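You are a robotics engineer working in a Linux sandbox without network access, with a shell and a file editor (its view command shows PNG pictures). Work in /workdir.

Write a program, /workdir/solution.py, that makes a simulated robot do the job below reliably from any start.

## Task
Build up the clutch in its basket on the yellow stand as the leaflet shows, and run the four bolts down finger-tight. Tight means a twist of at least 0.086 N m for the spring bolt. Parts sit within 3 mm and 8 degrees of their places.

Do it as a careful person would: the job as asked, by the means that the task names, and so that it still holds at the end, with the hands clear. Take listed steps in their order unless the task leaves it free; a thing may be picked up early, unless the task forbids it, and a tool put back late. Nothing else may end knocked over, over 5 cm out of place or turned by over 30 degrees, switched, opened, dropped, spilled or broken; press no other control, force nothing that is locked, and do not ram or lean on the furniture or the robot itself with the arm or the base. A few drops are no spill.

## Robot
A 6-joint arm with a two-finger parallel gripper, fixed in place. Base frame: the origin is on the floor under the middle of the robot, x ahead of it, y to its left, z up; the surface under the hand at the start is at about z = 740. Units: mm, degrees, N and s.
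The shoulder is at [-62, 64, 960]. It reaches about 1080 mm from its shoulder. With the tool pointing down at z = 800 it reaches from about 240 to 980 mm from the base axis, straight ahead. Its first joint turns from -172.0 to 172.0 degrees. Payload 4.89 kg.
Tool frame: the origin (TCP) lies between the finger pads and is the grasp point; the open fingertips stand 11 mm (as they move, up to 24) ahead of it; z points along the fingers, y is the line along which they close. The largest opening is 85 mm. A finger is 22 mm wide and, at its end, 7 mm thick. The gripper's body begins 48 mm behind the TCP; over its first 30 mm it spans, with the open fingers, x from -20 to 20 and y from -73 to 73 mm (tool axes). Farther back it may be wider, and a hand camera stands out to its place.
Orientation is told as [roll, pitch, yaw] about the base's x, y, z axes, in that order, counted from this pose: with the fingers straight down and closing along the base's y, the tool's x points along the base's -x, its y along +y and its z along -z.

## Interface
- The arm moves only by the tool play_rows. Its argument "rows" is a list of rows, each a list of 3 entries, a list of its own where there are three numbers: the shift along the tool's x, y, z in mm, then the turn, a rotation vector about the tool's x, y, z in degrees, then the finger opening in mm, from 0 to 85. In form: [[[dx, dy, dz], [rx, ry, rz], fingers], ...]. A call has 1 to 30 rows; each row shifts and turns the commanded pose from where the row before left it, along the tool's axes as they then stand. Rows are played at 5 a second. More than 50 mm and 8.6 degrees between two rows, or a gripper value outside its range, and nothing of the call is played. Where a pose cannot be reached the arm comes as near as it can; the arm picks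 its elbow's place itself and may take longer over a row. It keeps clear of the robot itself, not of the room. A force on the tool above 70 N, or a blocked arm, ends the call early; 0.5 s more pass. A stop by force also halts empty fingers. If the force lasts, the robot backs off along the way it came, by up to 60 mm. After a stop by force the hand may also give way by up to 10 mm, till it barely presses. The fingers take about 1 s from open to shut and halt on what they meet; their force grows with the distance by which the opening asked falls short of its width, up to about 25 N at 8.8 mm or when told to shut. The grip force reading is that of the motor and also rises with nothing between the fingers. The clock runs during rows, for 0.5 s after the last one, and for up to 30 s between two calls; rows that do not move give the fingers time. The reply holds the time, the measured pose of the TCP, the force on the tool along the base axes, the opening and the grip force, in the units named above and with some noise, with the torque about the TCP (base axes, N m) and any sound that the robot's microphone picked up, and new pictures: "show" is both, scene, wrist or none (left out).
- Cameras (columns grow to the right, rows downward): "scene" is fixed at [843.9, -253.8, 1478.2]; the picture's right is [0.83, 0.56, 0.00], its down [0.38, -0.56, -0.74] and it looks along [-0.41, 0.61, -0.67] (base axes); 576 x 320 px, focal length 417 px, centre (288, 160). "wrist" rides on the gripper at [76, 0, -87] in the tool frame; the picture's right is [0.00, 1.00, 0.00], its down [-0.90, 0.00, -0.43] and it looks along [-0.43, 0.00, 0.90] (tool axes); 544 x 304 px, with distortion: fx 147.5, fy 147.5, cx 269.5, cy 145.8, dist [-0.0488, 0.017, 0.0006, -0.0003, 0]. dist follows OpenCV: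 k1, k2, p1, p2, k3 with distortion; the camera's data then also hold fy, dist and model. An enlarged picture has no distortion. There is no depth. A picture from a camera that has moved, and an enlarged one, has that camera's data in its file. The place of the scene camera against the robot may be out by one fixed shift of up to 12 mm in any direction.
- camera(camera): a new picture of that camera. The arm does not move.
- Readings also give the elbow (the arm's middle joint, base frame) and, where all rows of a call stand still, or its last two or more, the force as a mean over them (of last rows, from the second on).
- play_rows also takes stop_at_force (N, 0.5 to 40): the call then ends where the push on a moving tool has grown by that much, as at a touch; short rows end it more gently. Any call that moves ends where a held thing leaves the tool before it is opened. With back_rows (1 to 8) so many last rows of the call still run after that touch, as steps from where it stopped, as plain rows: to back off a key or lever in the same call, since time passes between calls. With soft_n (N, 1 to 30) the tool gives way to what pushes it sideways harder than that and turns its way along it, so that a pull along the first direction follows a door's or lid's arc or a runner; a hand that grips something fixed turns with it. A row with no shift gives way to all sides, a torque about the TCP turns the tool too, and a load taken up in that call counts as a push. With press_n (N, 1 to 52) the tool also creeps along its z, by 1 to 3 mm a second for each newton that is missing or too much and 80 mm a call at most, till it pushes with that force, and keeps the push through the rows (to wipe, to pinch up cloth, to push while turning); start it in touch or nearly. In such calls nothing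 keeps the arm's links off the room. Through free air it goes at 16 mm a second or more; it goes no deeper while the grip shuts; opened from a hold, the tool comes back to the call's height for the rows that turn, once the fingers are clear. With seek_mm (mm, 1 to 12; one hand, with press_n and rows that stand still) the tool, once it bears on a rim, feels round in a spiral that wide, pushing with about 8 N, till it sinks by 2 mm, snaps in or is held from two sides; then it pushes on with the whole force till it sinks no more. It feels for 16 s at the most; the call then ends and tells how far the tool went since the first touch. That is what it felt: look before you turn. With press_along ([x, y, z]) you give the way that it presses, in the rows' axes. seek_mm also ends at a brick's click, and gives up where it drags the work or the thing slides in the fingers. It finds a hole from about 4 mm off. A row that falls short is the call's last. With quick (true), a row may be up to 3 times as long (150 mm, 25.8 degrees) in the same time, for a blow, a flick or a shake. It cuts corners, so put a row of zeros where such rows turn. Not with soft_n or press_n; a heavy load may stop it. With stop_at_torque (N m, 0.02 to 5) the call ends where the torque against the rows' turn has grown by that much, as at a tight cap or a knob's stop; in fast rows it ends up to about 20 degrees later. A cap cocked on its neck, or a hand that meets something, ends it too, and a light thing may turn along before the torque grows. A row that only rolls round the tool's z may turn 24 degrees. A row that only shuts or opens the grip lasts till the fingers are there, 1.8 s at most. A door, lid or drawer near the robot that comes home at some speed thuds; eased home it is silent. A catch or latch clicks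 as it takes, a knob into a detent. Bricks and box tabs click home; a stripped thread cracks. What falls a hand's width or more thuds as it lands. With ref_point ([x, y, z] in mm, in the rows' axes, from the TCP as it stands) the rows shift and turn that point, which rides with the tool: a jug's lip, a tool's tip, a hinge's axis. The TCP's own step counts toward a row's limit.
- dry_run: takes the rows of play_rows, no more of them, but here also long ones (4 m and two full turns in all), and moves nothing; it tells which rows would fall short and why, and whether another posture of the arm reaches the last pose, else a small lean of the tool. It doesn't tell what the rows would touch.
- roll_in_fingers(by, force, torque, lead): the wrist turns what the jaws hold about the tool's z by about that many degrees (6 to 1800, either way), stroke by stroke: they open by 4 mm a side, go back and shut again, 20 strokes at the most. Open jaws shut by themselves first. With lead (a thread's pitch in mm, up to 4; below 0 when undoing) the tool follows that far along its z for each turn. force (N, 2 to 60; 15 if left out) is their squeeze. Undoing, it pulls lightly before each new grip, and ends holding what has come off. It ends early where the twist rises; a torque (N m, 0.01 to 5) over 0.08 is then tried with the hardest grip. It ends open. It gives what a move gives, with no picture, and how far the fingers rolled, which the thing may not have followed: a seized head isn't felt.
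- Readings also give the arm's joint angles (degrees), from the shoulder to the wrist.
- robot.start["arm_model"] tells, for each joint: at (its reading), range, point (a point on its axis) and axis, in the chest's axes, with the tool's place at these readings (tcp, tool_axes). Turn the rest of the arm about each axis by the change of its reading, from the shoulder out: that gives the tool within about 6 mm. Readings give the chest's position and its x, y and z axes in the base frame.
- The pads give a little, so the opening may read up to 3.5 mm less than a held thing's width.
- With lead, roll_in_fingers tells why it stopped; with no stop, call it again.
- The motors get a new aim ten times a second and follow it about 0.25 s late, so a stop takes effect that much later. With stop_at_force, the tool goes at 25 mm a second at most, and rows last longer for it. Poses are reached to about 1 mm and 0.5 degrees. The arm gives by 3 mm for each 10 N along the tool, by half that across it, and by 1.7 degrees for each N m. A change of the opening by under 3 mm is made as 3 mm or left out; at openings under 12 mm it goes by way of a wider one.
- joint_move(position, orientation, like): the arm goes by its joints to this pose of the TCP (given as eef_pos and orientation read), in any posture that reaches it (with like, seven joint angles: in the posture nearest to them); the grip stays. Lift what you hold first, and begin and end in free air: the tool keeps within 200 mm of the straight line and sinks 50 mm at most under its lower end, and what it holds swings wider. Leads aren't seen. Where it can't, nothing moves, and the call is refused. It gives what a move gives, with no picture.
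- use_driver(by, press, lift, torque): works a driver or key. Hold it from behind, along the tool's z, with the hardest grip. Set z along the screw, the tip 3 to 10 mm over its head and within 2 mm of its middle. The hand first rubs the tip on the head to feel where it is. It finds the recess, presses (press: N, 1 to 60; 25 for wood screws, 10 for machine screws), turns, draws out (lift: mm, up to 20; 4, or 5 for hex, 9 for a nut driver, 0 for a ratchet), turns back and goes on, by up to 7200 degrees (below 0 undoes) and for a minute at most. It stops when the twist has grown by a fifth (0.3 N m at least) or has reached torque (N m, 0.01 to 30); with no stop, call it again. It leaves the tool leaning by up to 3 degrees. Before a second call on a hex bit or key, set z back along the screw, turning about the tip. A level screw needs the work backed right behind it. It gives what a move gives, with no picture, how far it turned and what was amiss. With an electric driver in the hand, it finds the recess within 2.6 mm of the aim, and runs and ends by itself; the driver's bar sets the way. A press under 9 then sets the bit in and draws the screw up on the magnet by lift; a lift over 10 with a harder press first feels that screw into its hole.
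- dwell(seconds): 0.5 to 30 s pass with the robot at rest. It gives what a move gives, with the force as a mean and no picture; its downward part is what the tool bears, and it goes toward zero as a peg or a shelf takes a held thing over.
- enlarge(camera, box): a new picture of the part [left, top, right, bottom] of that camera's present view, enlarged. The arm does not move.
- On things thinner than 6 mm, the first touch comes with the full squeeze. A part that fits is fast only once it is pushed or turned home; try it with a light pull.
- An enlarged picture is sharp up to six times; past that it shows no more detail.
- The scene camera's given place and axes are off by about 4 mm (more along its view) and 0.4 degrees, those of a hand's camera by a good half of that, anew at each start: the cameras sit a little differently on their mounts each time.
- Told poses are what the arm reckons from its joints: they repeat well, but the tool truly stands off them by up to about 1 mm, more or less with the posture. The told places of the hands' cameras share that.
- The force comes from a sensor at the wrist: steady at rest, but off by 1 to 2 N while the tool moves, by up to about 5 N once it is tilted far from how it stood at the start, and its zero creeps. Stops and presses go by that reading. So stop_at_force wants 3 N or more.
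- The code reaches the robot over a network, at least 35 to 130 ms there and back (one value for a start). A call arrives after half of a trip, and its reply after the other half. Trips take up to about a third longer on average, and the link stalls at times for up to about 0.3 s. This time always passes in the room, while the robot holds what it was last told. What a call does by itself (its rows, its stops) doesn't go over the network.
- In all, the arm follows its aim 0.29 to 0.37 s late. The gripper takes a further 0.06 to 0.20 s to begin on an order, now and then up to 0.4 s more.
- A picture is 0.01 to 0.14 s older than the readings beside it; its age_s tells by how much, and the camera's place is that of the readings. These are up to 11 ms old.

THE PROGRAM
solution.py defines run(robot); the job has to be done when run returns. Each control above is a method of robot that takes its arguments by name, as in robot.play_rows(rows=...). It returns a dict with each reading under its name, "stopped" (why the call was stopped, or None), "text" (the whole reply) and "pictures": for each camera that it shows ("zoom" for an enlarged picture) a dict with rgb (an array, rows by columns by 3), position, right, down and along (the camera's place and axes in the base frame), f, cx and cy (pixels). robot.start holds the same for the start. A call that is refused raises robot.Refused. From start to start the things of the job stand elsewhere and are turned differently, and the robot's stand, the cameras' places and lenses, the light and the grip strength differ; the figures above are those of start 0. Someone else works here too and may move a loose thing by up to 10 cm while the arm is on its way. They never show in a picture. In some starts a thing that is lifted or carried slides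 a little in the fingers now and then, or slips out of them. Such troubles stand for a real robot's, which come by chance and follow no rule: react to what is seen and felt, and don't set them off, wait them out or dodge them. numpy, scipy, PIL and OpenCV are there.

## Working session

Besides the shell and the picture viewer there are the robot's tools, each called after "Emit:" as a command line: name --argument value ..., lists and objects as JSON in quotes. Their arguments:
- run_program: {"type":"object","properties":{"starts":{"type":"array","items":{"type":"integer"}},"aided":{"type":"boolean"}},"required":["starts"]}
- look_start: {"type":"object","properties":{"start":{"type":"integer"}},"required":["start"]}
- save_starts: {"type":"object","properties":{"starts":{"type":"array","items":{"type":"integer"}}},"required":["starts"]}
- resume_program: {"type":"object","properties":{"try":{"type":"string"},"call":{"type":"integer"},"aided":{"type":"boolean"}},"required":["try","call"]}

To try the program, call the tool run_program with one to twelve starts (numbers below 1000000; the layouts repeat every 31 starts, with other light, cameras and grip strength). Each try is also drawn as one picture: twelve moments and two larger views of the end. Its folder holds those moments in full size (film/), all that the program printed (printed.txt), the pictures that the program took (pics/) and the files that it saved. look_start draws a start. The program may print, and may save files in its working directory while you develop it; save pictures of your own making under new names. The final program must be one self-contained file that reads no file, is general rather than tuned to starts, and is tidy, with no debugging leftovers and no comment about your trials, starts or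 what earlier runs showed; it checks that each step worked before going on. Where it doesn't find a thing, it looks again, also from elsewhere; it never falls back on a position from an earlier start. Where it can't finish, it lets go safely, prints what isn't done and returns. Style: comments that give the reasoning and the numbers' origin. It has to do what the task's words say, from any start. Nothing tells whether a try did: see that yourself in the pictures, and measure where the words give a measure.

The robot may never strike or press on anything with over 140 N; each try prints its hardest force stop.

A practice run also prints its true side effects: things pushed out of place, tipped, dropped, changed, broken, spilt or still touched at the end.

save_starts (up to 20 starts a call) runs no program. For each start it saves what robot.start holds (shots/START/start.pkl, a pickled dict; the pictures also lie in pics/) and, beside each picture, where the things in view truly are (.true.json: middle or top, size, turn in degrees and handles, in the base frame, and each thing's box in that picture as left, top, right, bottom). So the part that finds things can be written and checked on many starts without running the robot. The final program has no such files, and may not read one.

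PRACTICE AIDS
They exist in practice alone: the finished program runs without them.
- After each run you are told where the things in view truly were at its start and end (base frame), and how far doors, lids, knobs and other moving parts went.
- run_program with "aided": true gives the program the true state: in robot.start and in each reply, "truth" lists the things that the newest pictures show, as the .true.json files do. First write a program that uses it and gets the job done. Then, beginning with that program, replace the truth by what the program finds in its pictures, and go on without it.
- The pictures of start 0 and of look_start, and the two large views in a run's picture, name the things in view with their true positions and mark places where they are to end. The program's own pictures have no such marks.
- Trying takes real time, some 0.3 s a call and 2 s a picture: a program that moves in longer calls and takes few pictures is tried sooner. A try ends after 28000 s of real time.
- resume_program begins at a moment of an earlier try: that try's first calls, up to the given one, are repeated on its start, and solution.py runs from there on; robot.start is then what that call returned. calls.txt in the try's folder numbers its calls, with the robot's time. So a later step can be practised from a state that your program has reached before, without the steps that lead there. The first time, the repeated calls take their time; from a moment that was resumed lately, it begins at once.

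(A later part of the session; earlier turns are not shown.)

Emit:
run_program --starts '[1]' --aided true

```text
start 1: the program ran to its end; ended at 33 s after 500 calls; force stops 0; side effects: none; picture: runs/014_start1/film.png
truly, at the start (base frame, mm): clutch basket middle [414.0, 518.0, 766.0], turned -9.0 degrees; thrust washer middle [143.0, 426.0, 758.0], turned 2.0 degrees; clutch hub middle [220.0, 353.0, 772.0], turned 2.0 degrees; friction plate middle [70.0, 349.0, 758.0], turned 2.0 degrees; steel plate middle [757.0, 365.0, 758.0], turned 0.0 degrees; friction plate middle [65.0, 498.0, 758.0], turned 2.0 degrees; steel plate middle [757.0, 515.0, 758.0], turned 0.0 degrees; friction plate middle [215.0, 503.0, 758.0], turned 2.0 degrees; pressure plate middle [607.0, 515.0, 760.0], turned 0.0 degrees; lifter pin middle [601.0, 281.0, 751.0], turned 7.0 degrees; clutch spring middle [854.0, 428.0, 748.0], turned 94.0 degrees; clutch spring middle [443.0, 319.0, 752.0], turned 24.0 degrees; clutch spring middle [400.0, 329.0, 752.0], turned 94.0 degrees; clutch spring middle [597.0, 400.0, 761.0], turned 36.0 degrees; spring bolt middle [678.0, 482.0, 759.0], turned 134.0 degrees; spring bolt middle [629.0, 352.0, 759.0], turned -35.0 degrees
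truly, at the end (base frame, mm): clutch basket middle [414.0, 518.0, 766.0], turned -9.0 degrees; thrust washer middle [143.0, 426.0, 758.0], turned 2.0 degrees; clutch hub middle [220.0, 353.0, 772.0], turned 2.0 degrees; friction plate middle [70.0, 349.0, 758.0], turned 2.0 degrees; steel plate middle [757.0, 365.0, 758.0], turned 0.0 degrees; friction plate middle [65.0, 498.0, 758.0], turned 2.0 degrees; steel plate middle [757.0, 515.0, 758.0], turned 0.0 degrees; friction plate middle [215.0, 503.0, 758.0], turned 2.0 degrees; pressure plate middle [607.0, 515.0, 760.0], turned 0.0 degrees; lifter pin middle [601.0, 281.0, 751.0], turned 7.0 degrees; clutch spring middle [854.0, 428.0, 748.0], turned 94.0 degrees; clutch spring middle [443.0, 319.0, 752.0], turned 24.0 degrees; clutch spring middle [400.0, 329.0, 752.0], turned 94.0 degrees; clutch spring middle [597.0, 400.0, 761.0], turned 36.0 degrees; spring bolt middle [678.0, 482.0, 759.0], turned 134.0 degrees; spring bolt middle [629.0, 352.0, 759.0], turned -35.0 degrees
t the robot's body 93.0 7.0
az 127 r 368 z 880 turn -92 lean 30 j1 124 5  meet the robot's body 61.0 0.0
az 149 r 918 z 775 turn -39 lean 0 j1 140 2  meet the robot's body 101.0 7.0
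az 55 r 356 z 775 turn -19 lean 42 j1 49 5  meet the robot's body 6.0 0.0
az 141 r 936 z 1000 turn 126 lean -30 j1 139 2  meet the robot's body 15.0 1.0
az 139 r 236 z 775 turn 90 lean -60 j1 149 3  meet the robot's body 0.0 56.0
az 148 r 969 z 830 turn 122 lean -45 j1 150 2  meet the robot's body 95.0 7.0
az 147 r 236 z 775 turn 28 lean -45 j1 129 2  meet the robot's body 83.0 7.0
az 137 r 861 z 880 turn 91 lean -60 j1 142 3  meet the robot's body 0.0 54.0
az 139 r 380 z 830 turn 103 lean -15 j1 128 3  meet the robot's body 0.0 46.0
az 140 r 515 z 940 turn -37 lean 15 j1 131 2  meet the robot's body 8.0 1.0
az 145 r 395 z 940 turn 112 lean 42 j1 104 2  meet the robot's body 63.0 4.0
az 134 r 942 z 940 turn 148 lean -15 j1 128 5  meet the robot's body 269.0 0.0
az 145 r 323 z 800 turn 48 lean -15 j1 128 2  meet the robot's body 64.0 4.0
az 139 r 882 z 800 turn -54 lean -15 j1 127 5  meet the robot's body 173.0 0.0
az 145 r 870 z 1000 turn 78 lean 0 j1 136 2  meet the robot's body 62.0 4.0
az 22 r 236 z 940 turn -61 lean -60 j1 -42 5  meet the robot's body 4.0 0.0
az 39 r 251 z 830 turn -93 lean -60 j1 -46 5  meet the robot's body 6.0 0.0
az 147 r 563 z 1090 turn -81 lean 0 j1 133 2  meet the robot's body 83.0 7.0
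az 124 r 912 z 830 turn 101 lean -30 j1 124 5  meet the robot's body 87.0 0.0
az 142 r 293 z 1090 turn 31 lean -60 j1 129 2  meet the robot's body 34.0 2.0
az 142 r 527 z 1000 turn -125 lean 0 j1 127 2  meet the robot's body 29.0 2.0
az 44 r 428 z 775 turn -124 lean -60 j1 -9 5  meet the robot's body 25.0 0.0
az 132 r 645 z 940 turn 22 lean -60 j1 127 4  meet the robot's body 0.0 18.0
az 139 r 410 z 880 turn -117 lean 15 j1 127 3  meet the robot's body 0.0 59.0
az 142 r 831 z 1090 turn 38 lean 0 j1 133 2  meet the robot's body 33.0 2.0
az 136 r 374 z 1000 turn -122 lean 42 j1 131 3  meet the robot's body 0.0 43.0
az 143 r 870 z 1000 turn -20 lean 0 j1 134 2  meet the robot's body 37.0 3.0
az 143 r 918 z 1090 turn 73 lean 42 j1 124 2  meet the robot's body 42.0 3.0
az 146 r 401 z 775 turn -115 lean -45 j1 96 2  meet the robot's body 71.0 5.0
az 145 r 816 z 830 turn -126 lean 30 j1 142 2  meet the robot's body 63.0 4.0
az 146 r 888 z 940 turn 125 lean 0 j1 138 2  meet the robot's body 76.0 5.0
az 133 r 236 z 800 turn -109 lean 42 j1 130 3  meet the robot's body 0.0 14.0
```

```bash
cd /workdir; ls; ls dev src runs; wc -l src/*.py; cat dev/build.py; cat dev/wrap.py
```

```text
dev
pics
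runs
shots
solution.py
src
start0
dev:
P0.pkl
build.py
cal.pkl
e1.py
e2.py
e3.py
e4.py
e5.py
geo.py
ld.py
lib0.py
m1.py
m2.py
m3.py
m4.py
m5.py
m6.py
mont.py
src_bak1
t_small.py
t_spot.py
wrap.py
x1.py
x2.py

runs:
002_start1
003_start0
004_start0
005_start0
006_start0
007_start1
008_start10
008_start13
008_start3
008_start4
008_start8
008_start9
009_start0
009_start1
009_start3
010_start1
011_start1
012_start1
013_start1
014_start1

src:
a_core.py
b_parts.py
c_bench.py
d_job.py
  506 src/a_core.py
  382 src/b_parts.py
  379 src/c_bench.py
  390 src/d_job.py
 1657 total
#!/usr/bin/env python3
# build.py [final] | [last=N] [resume=run:step] [extra=file]
import sys,glob,pickle,base64,zlib
a=dict(x.split('=') if '=' in x else (x,1) for x in sys.argv[1:])
s=''.join(open(f).read() for f in sorted(glob.glob('/workdir/src/*.py')))
if 'final' not in a:
    s+=open('/workdir/dev/wrap.py').read(); R=None
    if 'resume' in a:
        run,step=a['resume'].split(':'); d=sorted(glob.glob('/workdir/runs/%s*'%run))[-1]
        b=pickle.load(open(d+'/log.pkl','rb'))['states'][int(step)]
        R=(int(step),base64.b64encode(zlib.compress(b)).decode()); print(d,'call',pickle.loads(b)['calls'])
    s+='LAST=%s\nRESUME=%r\n'%(a.get('last',99),R)
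    if 'extra' in a: s+=open(a['extra']).read()
open('/workdir/solution.py','w').write(s); compile(s,'s','exec'); print(len(s))


# ======== development wrapper ========
import pickle, time, base64, zlib, traceback
np.set_printoptions(suppress=True, precision=2, linewidth=200)
def show(T): return '%s y%.1f t%.1f' % (T[:3,3].round(1), yaw_of(T), tilt_of(T))
NAMES={'hub':'clutch hub','spring':'clutch spring','bolt':'spring bolt'}
class Dbg:
    calls=0; t=0; truth=[]; views=[]; job=None; tag=''; states={}
def say(*a): print('[%d %.0f]' % (Dbg.calls, Dbg.t), *a, flush=True)
class Spy:
    def __init__(s, robot): s.r=robot; s.start=robot.start; s.Refused=robot.Refused
    def __getattr__(s, name):
        f=getattr(s.r, name)
        def call(**k):
            r=f(**k); Dbg.calls+=1; Dbg.t=r.get('time', Dbg.t) or Dbg.t
            t=r.get('truth')
            if t: Dbg.truth=t['things'] if isinstance(t, dict) else t
            if name in ('roll_in_fingers',): say('ROLL', r['stopped'], '|', r['eef_pos'], r['wrist_force'], r['wrist_torque'], r['gripper_width'], '|', ' / '.join(l for l in r['text'].split('\n') if not l.startswith(('time','eef','orient','wrist','grip','grasp','joint','elbow','chest','truth')))[:300])
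            elif r.get('stopped') and 'stop_at_force' not in k: say('STOPPED', r['stopped'])
            if name=='play_rows':
                for n in r:
                    if n.startswith('out of reach'): say('SHORT', r[n], r['eef_pos'], r['joint angles'])
            for l in r.get('text','').split('\n'):
                if l.lower().startswith(('sound','heard','micro')): say('SOUND', l[:100])
            return r
        return call
def true(kind, p):
    c=[t for t in Dbg.truth if t['name']==NAMES.get(kind.name, kind.name)]
    if not c: return ''
    t=min(c, key=lambda t: apart(t['centre'], p))
    return 'TRUE %s y%s t%s z%s' % (t['centre'], t['yaw'], t['tilt'], t['foot_top_z'])
def wrapm(cls, name, after=None, before=None):
    f=getattr(cls, name)
    def g(self, *a, **k):
        if before: before(self, *a, **k)
        r=f(self, *a, **k)
        if after: after(self, r, *a, **k)
        return r
    setattr(cls, name, g)
def keep(self, v, *a):
    Dbg.views.append(dict(call=Dbg.calls, png=cv2.imencode('.png', v.rgb)[1], f=v.f, centre=v.centre, told=v.told, hand=v.hand, opening=v.opening))
wrapm(Eyes, 'look', keep)
wrapm(Bench, 'calibrate', lambda s, r: say('cal', show(s.stand), s.eyes.mount))
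wrapm(Bench, 'survey', lambda s, r: say('survey', ' '.join('%s(%d,%d %.2f)' % (x.kind.name[:4], *x.spot[:2], x.score) for x in s.loose), 'leaflet' if len(s.leaflet) else 'NO LEAFLET'))
for c in (Disc, Turned):
    wrapm(c, 'locate', lambda s, r, v, near, g: say(' locate', s.name, near[:2].round(), '->', show(r[0]), 'mid', carry(r[0], s.height/2*Z).round(1), '%.2f' % r[1], true(s, r[0][:3,3])))
def lean_of(T): return np.degrees(np.arctan2(-T[2,0], -T[2,2]))
wrapm(Hand, 'choose_grip', lambda s, g, *a: say(' grip yaw %.0f lean %.0f w%.1f seat %s merit %.1f H' % (bearing(g.tool[:3,1])-90, lean_of(g.tool), g.width, g.for_seat, g.merit), g.H[:3,3].round(1), 'askew %.0f' % angle_between(g.H[:3,2], -Z)))
wrapm(Hand, 'pick', lambda s, r, g: say(' picked w%.1f' % s.arm.width, s.arm.force))
wrapm(Hand, 'set_down', lambda s, r: say(' set down', r.spot.round(1), 'lean %.0f' % lean_of(s.arm.T)))
def _b(s, v): Dbg.H=s.held.H.copy()
wrapm(Hand, 'in_hand', lambda s, r, v: say('  in hand moved', (s.held.H[:3,3]-Dbg.H[:3,3]).round(2), spin_of(s.held.H[:3,:3]@Dbg.H[:3,:3].T).round(1), 'share %.2f' % Dbg.share), _b)
wrapm(Hand, 'aim', lambda s, r, goals, *a: say('  aim off', (r[:3,3]-(s.bench.stand@goals[0])[:3,3]).round(2), 'share %.2f' % Dbg.fshare))
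wrapm(Hand, 'insert', lambda s, r, goals, *a, **k: say(' inserted', show(r), 'left %.1f' % (r[2,3]-goals[0][2,3])))
wrapm(Arm, 'feel', lambda s, r, by, **k: say('   feel', r, 'went %.1f of %.1f' % (np.linalg.norm(s.p-Dbg.p0), np.linalg.norm(by)), s.force) if r else None, lambda s, *a, **k: setattr(Dbg, 'p0', s.p))
wrapm(Bench, 'follow_stand', lambda s, r: say(' FOLLOWED stand', show(s.stand)))
TRIES=3
wrapm(Job, 'confirm', lambda s, r, kind, T, *a: say(' confirmed', kind.name, Dbg.last[2], '%.2f' % Dbg.share, true(kind, (s.bench.stand@T)[:3,3])))
def _r(s, r, views, T, *a): Dbg.share=r[1]; Dbg.last=(s.name, show(T), show(r[0]), round(r[1], 2))
for c in (Disc, Turned): wrapm(c, 'refit', _r)
_fit=fit
def fit(*a, **k):
    r=_fit(*a, **k); Dbg.fshare=r[1]; return r
def _t(s, *a): Exception.__init__(s, *a); say('TROUBLE', *a, '| last refit', getattr(Dbg, 'last', ''))
Trouble.__init__=_t
class Pk(pickle.Pickler):
    def persistent_id(s, o):
        if isinstance(o, (Disc, Turned)): return o.name
        if isinstance(o, Spy): return 'robot'
        if isinstance(o, (Job, Arm, Eyes, Bench, Hand, Sighting, Grip)): return None
def dump_state(job):
    def plain(o): return {k: v for k, v in o.__dict__.items() if not isinstance(v, (Arm, Eyes, Bench, Hand, Spy)) and k != 'reply'}
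    b=plain(job.bench)
    for k in ('loose', 'doubted'): b[k]=[(x.kind.name, x.spot.copy(), x.score) for x in b[k]]
    b['fitted']=[(k.name, T) for k, T in b['fitted']]; b['fixed']=np.float32(b['fixed'])
    return pickle.dumps(dict(job=plain(job), arm=plain(job.arm), eyes=plain(job.eyes), bench=b, hand=plain(job.hand), calls=Dbg.calls))
def load_state(blob, robot):
    d=pickle.loads(blob); K={k.name: k for k in KINDS}
    job, arm, eyes, bench, hand=[c.__new__(c) for c in (Job, Arm, Eyes, Bench, Hand)]
    for o, k in ((job,'job'), (arm,'arm'), (eyes,'eyes'), (bench,'bench'), (hand,'hand')): o.__dict__.update(d[k])
    for k in ('loose', 'doubted'): setattr(bench, k, [Sighting(K[n], s, c) for n, s, c in getattr(bench, k)])
    bench.fitted=[(K[n], T) for n, T in bench.fitted]; bench.fixed=np.float64(bench.fixed)
    arm.robot=robot; eyes.arm=arm; bench.arm=hand.arm=job.arm=arm; bench.eyes=hand.eyes=job.eyes=eyes; hand.bench=job.bench=bench; job.hand=hand
    Dbg.calls=d['calls']
    return job
def run(robot):
    robot=Spy(robot)
    job=load_state(zlib.decompress(base64.b64decode(RESUME[1])), robot) if RESUME else Job(robot)
    first=RESUME[0] if RESUME else 0
    _steps=job.steps
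    def steps():
        out=[]
        for i, (name, f) in enumerate(_steps()):
            def g(i=i, name=name, f=f):
                if i not in Dbg.states:
                    Dbg.states[i]=dump_state(job); say('== STEP', i, name, 'cpu %.0f' % time.process_time())
                return f()
            if first <= i < LAST: out.append((name, g))
        return out
    Job.steps=lambda s: steps()
    try: job.run()
    except Exception: traceback.print_exc(file=__import__('sys').stdout)
    say('END'); pickle.dump(dict(views=Dbg.views, states=Dbg.states), open('log.pkl', 'wb'))
```

```bash
cd /workdir; cat src/a_core.py
```

```text
from functools import partial
from itertools import product

import cv2
import numpy as np
from scipy.optimize import least_squares
from scipy.spatial import ConvexHull, cKDTree
from scipy.spatial.transform import Rotation

X, Y, Z = np.eye(3)


# ---------------------------------------------------------------- poses

def unit(v):
    return v / (np.linalg.norm(v, axis=-1, keepdims=True) + 1e-12)


def spin(vector):
    """The rotation matrix of a rotation vector in degrees."""
    return Rotation.from_rotvec(vector, degrees=True).as_matrix()


def spin_of(R):
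    return Rotation.from_matrix(R).as_rotvec(degrees=True)


def pose(p=(0, 0, 0), R=np.eye(3)):
    T = np.eye(4)
    T[:3, :3], T[:3, 3] = R, p
    return T


def inverse(T):
    return pose(-T[:3, :3].T @ T[:3, 3], T[:3, :3].T)


def carry(T, points):
    return np.asarray(points, float) @ T[:3, :3].T + T[:3, 3]


def shifted(T, by):
    return pose(T[:3, 3] + by, T[:3, :3])


def level(p, yaw=0.0):
    return pose(p, spin(yaw * Z))


def heading(yaw):
    return np.array([np.cos(np.radians(yaw)), np.sin(np.radians(yaw)), 0.0])


def bearing(v):
    return float(np.degrees(np.arctan2(v[1], v[0])))


def wrap(angle, period=360.0):
    return (angle + period / 2) % period - period / 2


def angle_between(a, b):
    return float(np.degrees(np.arctan2(np.linalg.norm(np.cross(a, b)), np.dot(a, b))))


def swing(a, b):
    """The shortest rotation that takes direction a to direction b."""
    axis = np.cross(a, b)
    return spin(unit(axis if np.linalg.norm(axis) > 1e-9 else X) * angle_between(a, b))


def tilt_of(T):
    return angle_between(T[:3, 2], Z)


def yaw_of(T):
    return bearing(swing(T[:3, 2], Z) @ T[:3, 0])


def apart(a, b):
    """Distance on the level."""
    return float(np.hypot(a[0] - b[0], a[1] - b[1]))


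DOWN = np.diag([-1.0, 1.0, -1.0])      # the tool's axes at orientation [0, 0, 0]


def pointing(yaw, lean=0.0):
    """Tool axes with the camera looking along yaw; lean swings the fingertips that way."""
    return spin(yaw * Z) @ DOWN @ spin(-lean * Y)


# ---------------------------------------------------------------- the arm

# Lengths between the joints, read off arm_model.
UPPER_ARM, FOREARM, WRIST_ASIDE, WRIST_LENGTH, TOOL_LENGTH = 425.0, 392.0, 133.5, 100.0, 242.0


def tip_reach(opening):
    """How far the fingertips stand ahead of the TCP. They ride on 57 mm links, which
    gives the stated 11 mm when open and 24 mm when shut."""
    return 24.3 - 57.15 + np.sqrt(57.15 ** 2 - (opening / 2 - 5.2) ** 2)


class Trouble(Exception):
    """A step did not work out; whoever catches it looks again and retries."""


class Arm:
    """T is the tool's measured pose, aim the commanded one, from which rows count."""

    def __init__(self, robot):
        self.robot = robot
        self.shoulder = np.add(robot.start["chest position"], robot.start["arm_model"]["point"][0])
        self.read(robot.start)
        self.aim, self.opening = self.T, min(85.0, self.width)

    def read(self, reply):
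        R = Rotation.from_euler("xyz", reply["orientation"], degrees=True).as_matrix() @ DOWN
        self.T, self.width = pose(reply["eef_pos"], R), reply["gripper_width"]
        self.force = np.array(reply["wrist_force"], float)
        return reply

    @property
    def p(self):
        return self.T[:3, 3].copy()

    def play(self, path, rest=1, **options):
        """Goes through the poses of path and rests for some rows. Returns why it stopped, or None."""
        path = list(path) + [path[-1] if path else self.aim] * rest
        for i in range(0, len(path), 30):
            poses = [self.aim] + path[i:i + 30]
            steps = [inverse(a) @ b for a, b in zip(poses, poses[1:])]
            reply = self.read(self.robot.play_rows(
                rows=[[s[:3, 3].tolist(), spin_of(s[:3, :3]).tolist(), float(self.opening)] for s in steps],
                **options))
            short = any(name.startswith("out of reach") for name in reply)
            self.aim = self.T if short or reply["stopped"] else poses[-1]
            if reply["stopped"]:
                return reply["stopped"]
            if short:
                raise Trouble("a pose was out of reach")
        return None

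    def leg(self, a, b, step):
        """Poses from a (left out) to b, eased at both ends. The turn about the vertical
        goes the way round that the last joint's range of +-175 degrees allows."""
        def parts(T):
            lean = swing(-Z, T[:3, 2])
            azimuth = self.azimuth(T[:3, 3])
            yaw = azimuth + wrap(bearing(-(lean.T @ T[:3, 0])) - azimuth)
            return spin_of(lean), yaw
        (lean_a, yaw_a), (lean_b, yaw_b) = parts(a), parts(b)
        shift = b[:3, 3] - a[:3, 3]
        turn = np.hypot(np.linalg.norm(lean_b - lean_a), yaw_b - yaw_a)
        count = max(1, int(np.ceil(max(np.linalg.norm(shift) / step, turn / 7.6))))
        weights = np.array([0.3, 0.7] + [1.0] * (count - 2) + [0.7, 0.3] if count > 1 else [1.0])
        return [pose(a[:3, 3] + t * shift,
                     spin(lean_a + t * (lean_b - lean_a)) @ pointing(yaw_a + t * (yaw_b - yaw_a)))
                for t in np.cumsum(weights) / weights.sum()]

    def azimuth(self, p):
        """The first joint's angle for a wrist over p."""
        v = np.asarray(p, float) - self.shoulder
        return bearing(v) - np.degrees(np.arcsin(min(1.0, WRIST_ASIDE / np.hypot(v[0], v[1]))))

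    def wrist(self, T):
        """Points along the wrist's housings with the tool at T, and where the arm can't do it,
        whether that is too far (1) or too near (-1)."""
        centre = T[:3, 3] - TOOL_LENGTH * T[:3, 2]
        azimuth = self.azimuth(centre)
        side = heading(azimuth + 90)
        knuckle = centre - WRIST_LENGTH * unit(np.cross(T[:3, 2], side))
        forearm = knuckle - WRIST_ASIDE * side
        span = np.linalg.norm(forearm - self.shoulder)
        cosine = np.clip((UPPER_ARM ** 2 + span ** 2 - FOREARM ** 2) / (2 * UPPER_ARM * span), -1, 1)
        forward = 90 - np.degrees(np.arccos(cosine) + np.arctan2(forearm[2] - self.shoulder[2],
                                                                 (forearm - self.shoulder) @ heading(azimuth)))
        # The robot keeps off its own body, which (by dry_run) leaves a span of 152 mm at least
        # and lets the upper arm lean back by 16 degrees, less once the first joint is past 68.
        near = (span < 157 or forward < -14.5 + 0.34 * max(0.0, azimuth - 68)
                or min(apart(centre, self.shoulder), apart(T[:3, 3], self.shoulder)) < 235)
        points = np.array([centre, (centre + knuckle) / 2, knuckle, (knuckle + forearm) / 2, forearm])
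        return points, 1 if span > UPPER_ARM + FOREARM - 6 else -int(near)

    def within_reach(self, T):
        """T, moved toward or away from the robot as far as the arm needs."""
        outward = unit((T[:3, 3] - self.shoulder) * [1, 1, 0])
        for _ in range(200):
            beyond = self.wrist(T)[1]
            if not beyond:
                break
            T = shifted(T, -3 * beyond * outward)
        return T

    def move(self, *goals, step=35.0):
        """Moves through free air, skirting what the arm can't reach, and comes to rest."""
        path = []
        for start, goal in zip((self.aim,) + goals, goals):
            for T in map(self.within_reach, self.leg(start, goal, step)):
                last = path[-1] if path else self.aim
                count = int(np.linalg.norm(T[:3, 3] - last[:3, 3]) / 45) + 1
                path += [shifted(T, (last - T)[:3, 3] * i / count) for i in reversed(range(count))]
        why = self.play(path, rest=2)
        if why:
            raise Trouble("a move was cut short: " + why)

    def rise(self, by, step=7.0):
        self.move(shifted(self.aim, by * Z), step=step)

    def move_exactly(self, goal):
        """The joints' play leaves about 0.4 mm, at times 1 mm. They ignore very small steps,
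        so a correction goes by way of a point 3 mm higher."""
        self.move(goal, step=8)
        for _ in range(2):
            if apart(goal[:3, 3], self.p) > 0.45:
                aim = shifted(self.aim, (goal[:3, 3] - self.p) * [0.7, 0.7, 0])
                self.play([shifted(aim, 3 * Z), aim])

    def feel(self, by, force=4.0, step=4.0):
        """Moves by that vector unless it touches something; tells whether it did."""
        count = max(1, int(np.ceil(np.linalg.norm(by) / step)))
        return bool(self.play([shifted(self.aim, np.asarray(by) * (i + 1) / count) for i in range(count)],
                              stop_at_force=force))

    def fingers(self, opening):
        self.opening = float(np.clip(opening, 0, 85))
        self.play([])
        return self.width


# ---------------------------------------------------------------- cameras

CAMERA_AT = np.array([76.0, 0.0, -87.0])      # the hand camera in the tool frame
CAMERA_AXES = np.array([[0, 1, 0], [-0.9029, 0, -0.4299], [-0.4299, 0, 0.9029]])


def camera_pose(picture):
    u, _, vt = np.linalg.svd(np.array([picture["right"], picture["down"], picture["along"]]).T)
    return pose(picture["position"], u @ vt)


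def ramp(x, low, high):
    return np.clip((x - low) / (high - low), 0, 1)


def materials(rgb, white):
    """How much each pixel looks like each material, from 0 to 1.

    Shade leaves a = log(G/R) and b = log(B/G) alone. Against the basket's grey floor
    (a, b) is about: wood (-0.16, -0.27), table (0.22, 0.14), pressure plate (0.33, 0.39),
    friction lining (-0.39, -0.29), stand (-0.17, -0.8), bolts (-0.25, -1.1), springs (-1.2, 0).
    The ramps lie halfway between these.
    """
    logs = np.log((rgb + 3) / white)
    a, b = logs[..., 1] - logs[..., 0], logs[..., 2] - logs[..., 1]
    red = ramp(-a, 0.55, 0.85)
    glare = 0.3 * ramp(rgb[..., 1], 205, 250)      # clipping turns a highlight on brass pale
    gold = ramp(glare - b, 0.5, 0.72) * (1 - red)
    grey = ramp(np.hypot(a - 0.01, 0.6 * (b - 0.06)), 0.16, 0.1)
    light = rgb.mean(2) / np.percentile(rgb.mean(2), 75)
    return {"red": red, "gold": gold, "grey": grey,
            "dark": np.maximum(grey * ramp(light, 1.05, 0.8), ramp(light, 0.48, 0.36) * (1 - gold) * (1 - red)),
            "wood": ramp(-a, 0.02, 0.08) * ramp(-b, 0.08, 0.18) * (1 - gold) * (1 - red),
            "lining": ramp(-a, 0.24, 0.32) * (1 - red) * (1 - gold),
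            "blue": ramp(b, 0.22, 0.3) * ramp(a, 0.12, 0.22)}


class View:
    """An undistorted picture. mount = [shift, turn] in the camera's own axes mends its told pose."""

    def __init__(self, picture, mount=np.zeros(6), white=np.ones(3), hand=None, opening=85.0):
        self.rgb = picture["rgb"]
        self.smooth = cv2.GaussianBlur(self.rgb.astype(np.float32), (0, 0), 0.8)
        self.hue = materials(self.smooth, white.astype(np.float32))
        self.f, self.centre = picture["f"], np.array([picture["cx"], picture["cy"]])
        self.told = camera_pose(picture)
        self.hand, self.opening = hand, opening
        self.mend(mount)

    def mend(self, mount):
        self.eye = carry(self.told, mount[:3])
        self.axes = spin(mount[3:]) @ self.told[:3, :3].T

    def scale(self, point):
        """Pixels to the millimetre at that point."""
        return self.f / ((np.asarray(point, float) - self.eye) @ self.axes[2])

    def project(self, points):
        q = (np.asarray(points, float) - self.eye) @ self.axes.T
        return q[..., :2] / np.maximum(q[..., 2:], 1.0) * self.f + self.centre

    def ray(self, pixels):
        q = (np.asarray(pixels, float) - self.centre) / self.f
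        return unit(np.concatenate([q, np.ones(q.shape[:-1] + (1,))], -1) @ self.axes)

    def at_height(self, pixels, z):
        d = self.ray(pixels)
        return self.eye + d * (z - self.eye[2]) / d[..., 2:]

    def sees(self, points, margin=3):
        """Which points lie in the picture and not behind a finger or the gripper's body."""
        uv = self.project(points)
        height, width = self.rgb.shape[:2]
        seen = ((uv >= margin) & (uv < [width - 1 - margin, height - 1 - margin])).all(-1)
        if self.hand is not None:
            back = inverse(self.hand)
            eye = carry(back, self.eye)
            ray = carry(back, points) - eye
            ray[np.abs(ray) < 1e-9] = 1e-9
            for low, high in hand_boxes(self.opening):
                a, b = (low - 0.3 - eye) / ray, (high + 0.3 - eye) / ray
                enter, leave = np.minimum(a, b).max(-1), np.maximum(a, b).min(-1)
                seen &= ~((enter < leave) & (enter > 0) & (enter < 1))
        return seen

    def sample(self, image, pixels):
        pixels = np.asarray(pixels, np.float32)
        return cv2.remap(image, pixels[..., 0], pixels[..., 1], cv2.INTER_LINEAR,
                         borderMode=cv2.BORDER_REPLICATE)


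def hand_boxes(opening):
    """Pads, finger backs, links and body as boxes (low, high) in the tool frame."""
    gap, tip = opening / 2, tip_reach(opening)
    boxes = [([-38, -38, -100], [38, 38, -48])]
    for side in (1, -1):
        for half, inner, outer, rear, front in ((11, gap, gap + 7, tip - 38, tip),
                                                (8, gap + 7, gap + 12, tip - 38, tip - 10),
                                                (8, gap + 7, gap + 18, tip - 38, tip - 16),
                                                (20, min(gap, 10), gap + 22, -60, tip - 38),
                                                (14, gap + 22, max(gap + 31, 62), -70, tip - 50)):
            y = sorted((side * inner, side * outer))
            boxes.append(([-half, y[0], rear], [half, y[1], front]))
    return np.array(boxes, float)


class Eyes:
    def __init__(self, arm):
        self.arm = arm
        self.mount, self.white = np.zeros(6), np.ones(3)
        self.told = arm.robot.start["pictures"]["wrist"]
        # The arm may still creep after a move's reply, so a picture's own camera pose says
        # best where the hand was. The start, where all is at rest, ties the two together.
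        self.hand_from_camera = inverse(camera_pose(self.told)) @ arm.T

    def look(self, point, radius):
        """An enlarged hand-camera picture that holds a ball of that radius about point."""
        told = self.told
        height, width = told["rgb"].shape[:2]
        q = CAMERA_AXES @ (carry(inverse(self.arm.T), point) - CAMERA_AT) - self.mount[:3]
        middle = q[:2] / q[2] * told["f"] + [told["cx"], told["cy"]]
        half = radius * told["f"] * np.linalg.norm(q) / q[2] ** 2
        half = float(np.clip(half, height / 12, height / 2))      # six times is the most that is sharp
        middle = np.clip(middle, half, [width - half, height - half])
        reply = self.arm.robot.enlarge(camera="wrist", box=[*(middle - half).tolist(), *(middle + half).tolist()])
        picture = reply["pictures"]["zoom"]
        self.arm.T = camera_pose(picture) @ self.hand_from_camera
        return View(picture, self.mount, self.white, self.arm.T, self.arm.width)


# ---------------------------------------------------------------- fitting edge models
# A model is an array of rows [point, tangent], in the part's own frame.

def arc(radius, z, count=48, centre=(0, 0), span=(0, 360)):
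    a = np.radians(span[0] + (np.arange(count) + 0.5) / count * (span[1] - span[0]))
    return np.c_[centre[0] + radius * np.cos(a), centre[1] + radius * np.sin(a), np.full(count, z),
                 -np.sin(a), np.cos(a), np.zeros(count)]


def line(a, b, count=4):
    a, b = np.array(a, float), np.array(b, float)
    t = (np.arange(count)[:, None] + 0.5) / count
    return np.c_[a + (b - a) * t, np.tile(unit(b - a), (count, 1))]


def placed(T, edges):
    return np.c_[carry(T, edges[:, :3]), edges[:, 3:] @ T[:3, :3].T]


def repeated(times, *edges, first=0.0):
    return np.vstack([placed(level((0, 0, 0), first + 360 * i / times), np.vstack(edges)) for i in range(times)])


def find_edges(view, edges, reach, mask=None):
    """The likeliest edge within reach (pixels) of each edge point: its pixel, its normal and
    whether there is one. An edge is any step in colour or, given a mask, the way out of that."""
    uv = view.project(edges[:, :3])
    along = unit(view.project(edges[:, :3] + 0.01 * edges[:, 3:]) - uv)
    normal = np.c_[along[:, 1], -along[:, 0]]
    offsets = np.arange(-np.ceil(reach) - 1, np.ceil(reach) + 1.01, 0.5)
    track = uv[:, None] + offsets[:, None] * normal[:, None]
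    values = sum(view.sample(view.smooth if mask is None else mask, track + side * along[:, None])
                 for side in (-1.5, 0, 1.5)) / 3
    step = values[:, :-2] - values[:, 2:]
    step = np.linalg.norm(step, axis=2) if mask is None else np.maximum(30 * step, 0)
    offsets, inner = offsets[1:-1], step[:, 1:-1]
    peak = (inner >= step[:, :-2]) & (inner > step[:, 2:]) & (inner > 3.0)      # 3 levels: above the grain
    merit = np.where(peak, np.sqrt(inner) * np.exp(-0.5 * (offsets[1:-1] / (0.6 * reach)) ** 2), 0)
    i, k = np.arange(len(uv)), merit.argmax(1) + 1
    bend = step[i, k - 1] - 2 * step[i, k] + step[i, k + 1] - 1e-9
    found = offsets[k] + np.clip(0.25 * (step[i, k - 1] - step[i, k + 1]) / bend, -0.5, 0.5)
    return uv + found[:, None] * normal, normal, merit.max(1) > 0


def fit(views, model, T, spread, reaches=(3.0, 1.5, 0.8, 0.5), masks=None, about=(0, 0, 0), close=0.35):
    """Refines pose T so that the model (an array, or a function of view and pose) lies on the edges.

    spread: how far T is trusted, [mm along x, y, z, degrees about x, y, z] at the model's point about.
    reaches: how far edges are sought in each round, in mm.
    Returns the pose and the share of the visible edge points that have an edge within close (mm).
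    """
    first, weight, share = T, 1 / np.array(spread, float), 0.0
    for reach in reaches:
        matches, visible = [], 0
        for view, mask in zip(views, masks or [None] * len(views)):
            edges = model(view, T) if callable(model) else model
            edges = edges[view.sees(carry(T, edges[:, :3]))]
            if len(edges) < 4:
                continue
            scale = view.scale(carry(T, about))
            pixels = max(2.0, reach * scale)
            target, normal, found = find_edges(view, placed(T, edges), pixels, mask)
            matches.append((view, edges[found, :3], target[found], normal[found], max(0.5, pixels / 5), scale))
            visible += len(edges)
        if not matches:
            return T, 0.0
        for _ in range(6):
            middle = carry(T, about)
            H = np.diag(weight ** 2)
            g = -H @ np.r_[middle - carry(first, about), spin_of(T[:3, :3] @ first[:3, :3].T)]
            share = 0.0
            for view, points, target, normal, noise, scale in matches:
                world = carry(T, points)
                q = (world - view.eye) @ view.axes.T
                miss = ((target - q[:, :2] / q[:, 2:] * view.f - view.centre) * normal).sum(1)
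                slope = (np.c_[normal, -(normal * q[:, :2]).sum(1) / q[:, 2]] * view.f / q[:, 2:]) @ view.axes
                J = np.c_[slope, np.radians(np.cross(world - middle, slope))]
                # Cauchy weights; neighbouring points err alike, so each counts as a tenth.
                w = 0.1 / (noise ** 2 + miss ** 2)
                H, g = H + (J.T * w) @ J, g + (J.T * w) @ miss
                share += (np.abs(miss) < max(1.0, close * scale)).sum() / visible
            step = np.linalg.solve(H, g)
            T = pose(middle + step[:3], spin(step[3:])) @ shifted(T, -middle)
    return T, share


# ---------------------------------------------------------------- pictures seen from straight above

class Plan:
    """A square grid on the level, onto which pictures are laid."""

    def __init__(self, centre, half, cell):
        ticks = np.arange(-half, half + cell / 2, cell)
        self.cell, self.xy = cell, np.dstack(np.meshgrid(ticks, ticks)) + np.asarray(centre)[:2]
        self.blind = np.zeros(self.xy.shape[:2], bool)      # cells to be taken as unseen

    def points(self, z):
        return np.dstack([self.xy, np.full(self.xy.shape[:2], z)])

    def offsets(self, radius):
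        """The x and y of a kernel's cells."""
        ticks = np.arange(-int(radius / self.cell), int(radius / self.cell) + 1) * self.cell
        return np.meshgrid(ticks, ticks)

    def lay(self, views, z, layer):
        """layer(view) at height z, each cell from the nearest view, and which cells were seen."""
        points = self.points(z)
        laid, nearest = None, np.full(points.shape[:2], np.inf)
        for view in views:
            distance = np.where(view.sees(points), np.linalg.norm(points - view.eye, axis=2), np.inf)
            image = view.sample(layer(view), np.clip(view.project(points), -9, 9999))
            laid = image if laid is None else laid
            laid[distance < nearest] = image[distance < nearest]
            nearest = np.minimum(nearest, distance)
        return laid, np.float32(np.isfinite(nearest) & ~self.blind)

    def mean(self, image, seen, kernel, least=0.7):
        """The kernel's weighted mean about every cell; it fades where under least of it was seen."""
        kernel = (kernel / np.abs(kernel).sum()).astype(np.float32)
        total, share = (cv2.filter2D(a.astype(np.float32), -1, k, borderType=cv2.BORDER_CONSTANT)
                        for a, k in ((image * seen, kernel), (seen, np.abs(kernel))))
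        return total / np.maximum(share, least)

    def band(self, inner, outer):
        r = np.hypot(*self.offsets(outer))
        return (r >= inner) & (r <= outer)

    def circles(self, rgb, seen, radii):
        """About every cell, how well the picture's edges run along circles of these radii (up to 1)."""
        logs = np.log(rgb + 10)
        gx, gy = (cv2.Sobel(logs, cv2.CV_32F, *order, scale=1 / 8) for order in ((1, 0), (0, 1)))
        cos, sin, size = (cv2.GaussianBlur(t.sum(2), (0, 0), 0.8)
                          for t in (gx ** 2 - gy ** 2, 2 * gx * gy, gx ** 2 + gy ** 2))
        size += 0.03 ** 2                                   # the wood's grain stays under 3 % a cell
        x, y = self.offsets(max(radii) + 2 * self.cell)
        ring = sum(np.exp(-((np.hypot(x, y) - r) / self.cell) ** 2) for r in radii)
        twice = 2 * np.arctan2(y, x)
        return np.pi / 4 * (self.mean(cos / size, seen, ring * np.cos(twice))
                            + self.mean(sin / size, seen, ring * np.sin(twice)))

    def peaks(self, score, least, spacing):
        """[(score, xy)] of the local maxima, best first."""
        side = 2 * int(spacing / self.cell) + 1
        cells = np.argwhere((score >= least) & (score >= cv2.dilate(score, np.ones((side, side)))))
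        return sorted(((float(score[i, j]), self.xy[i, j]) for i, j in cells), key=lambda peak: -peak[0])
```

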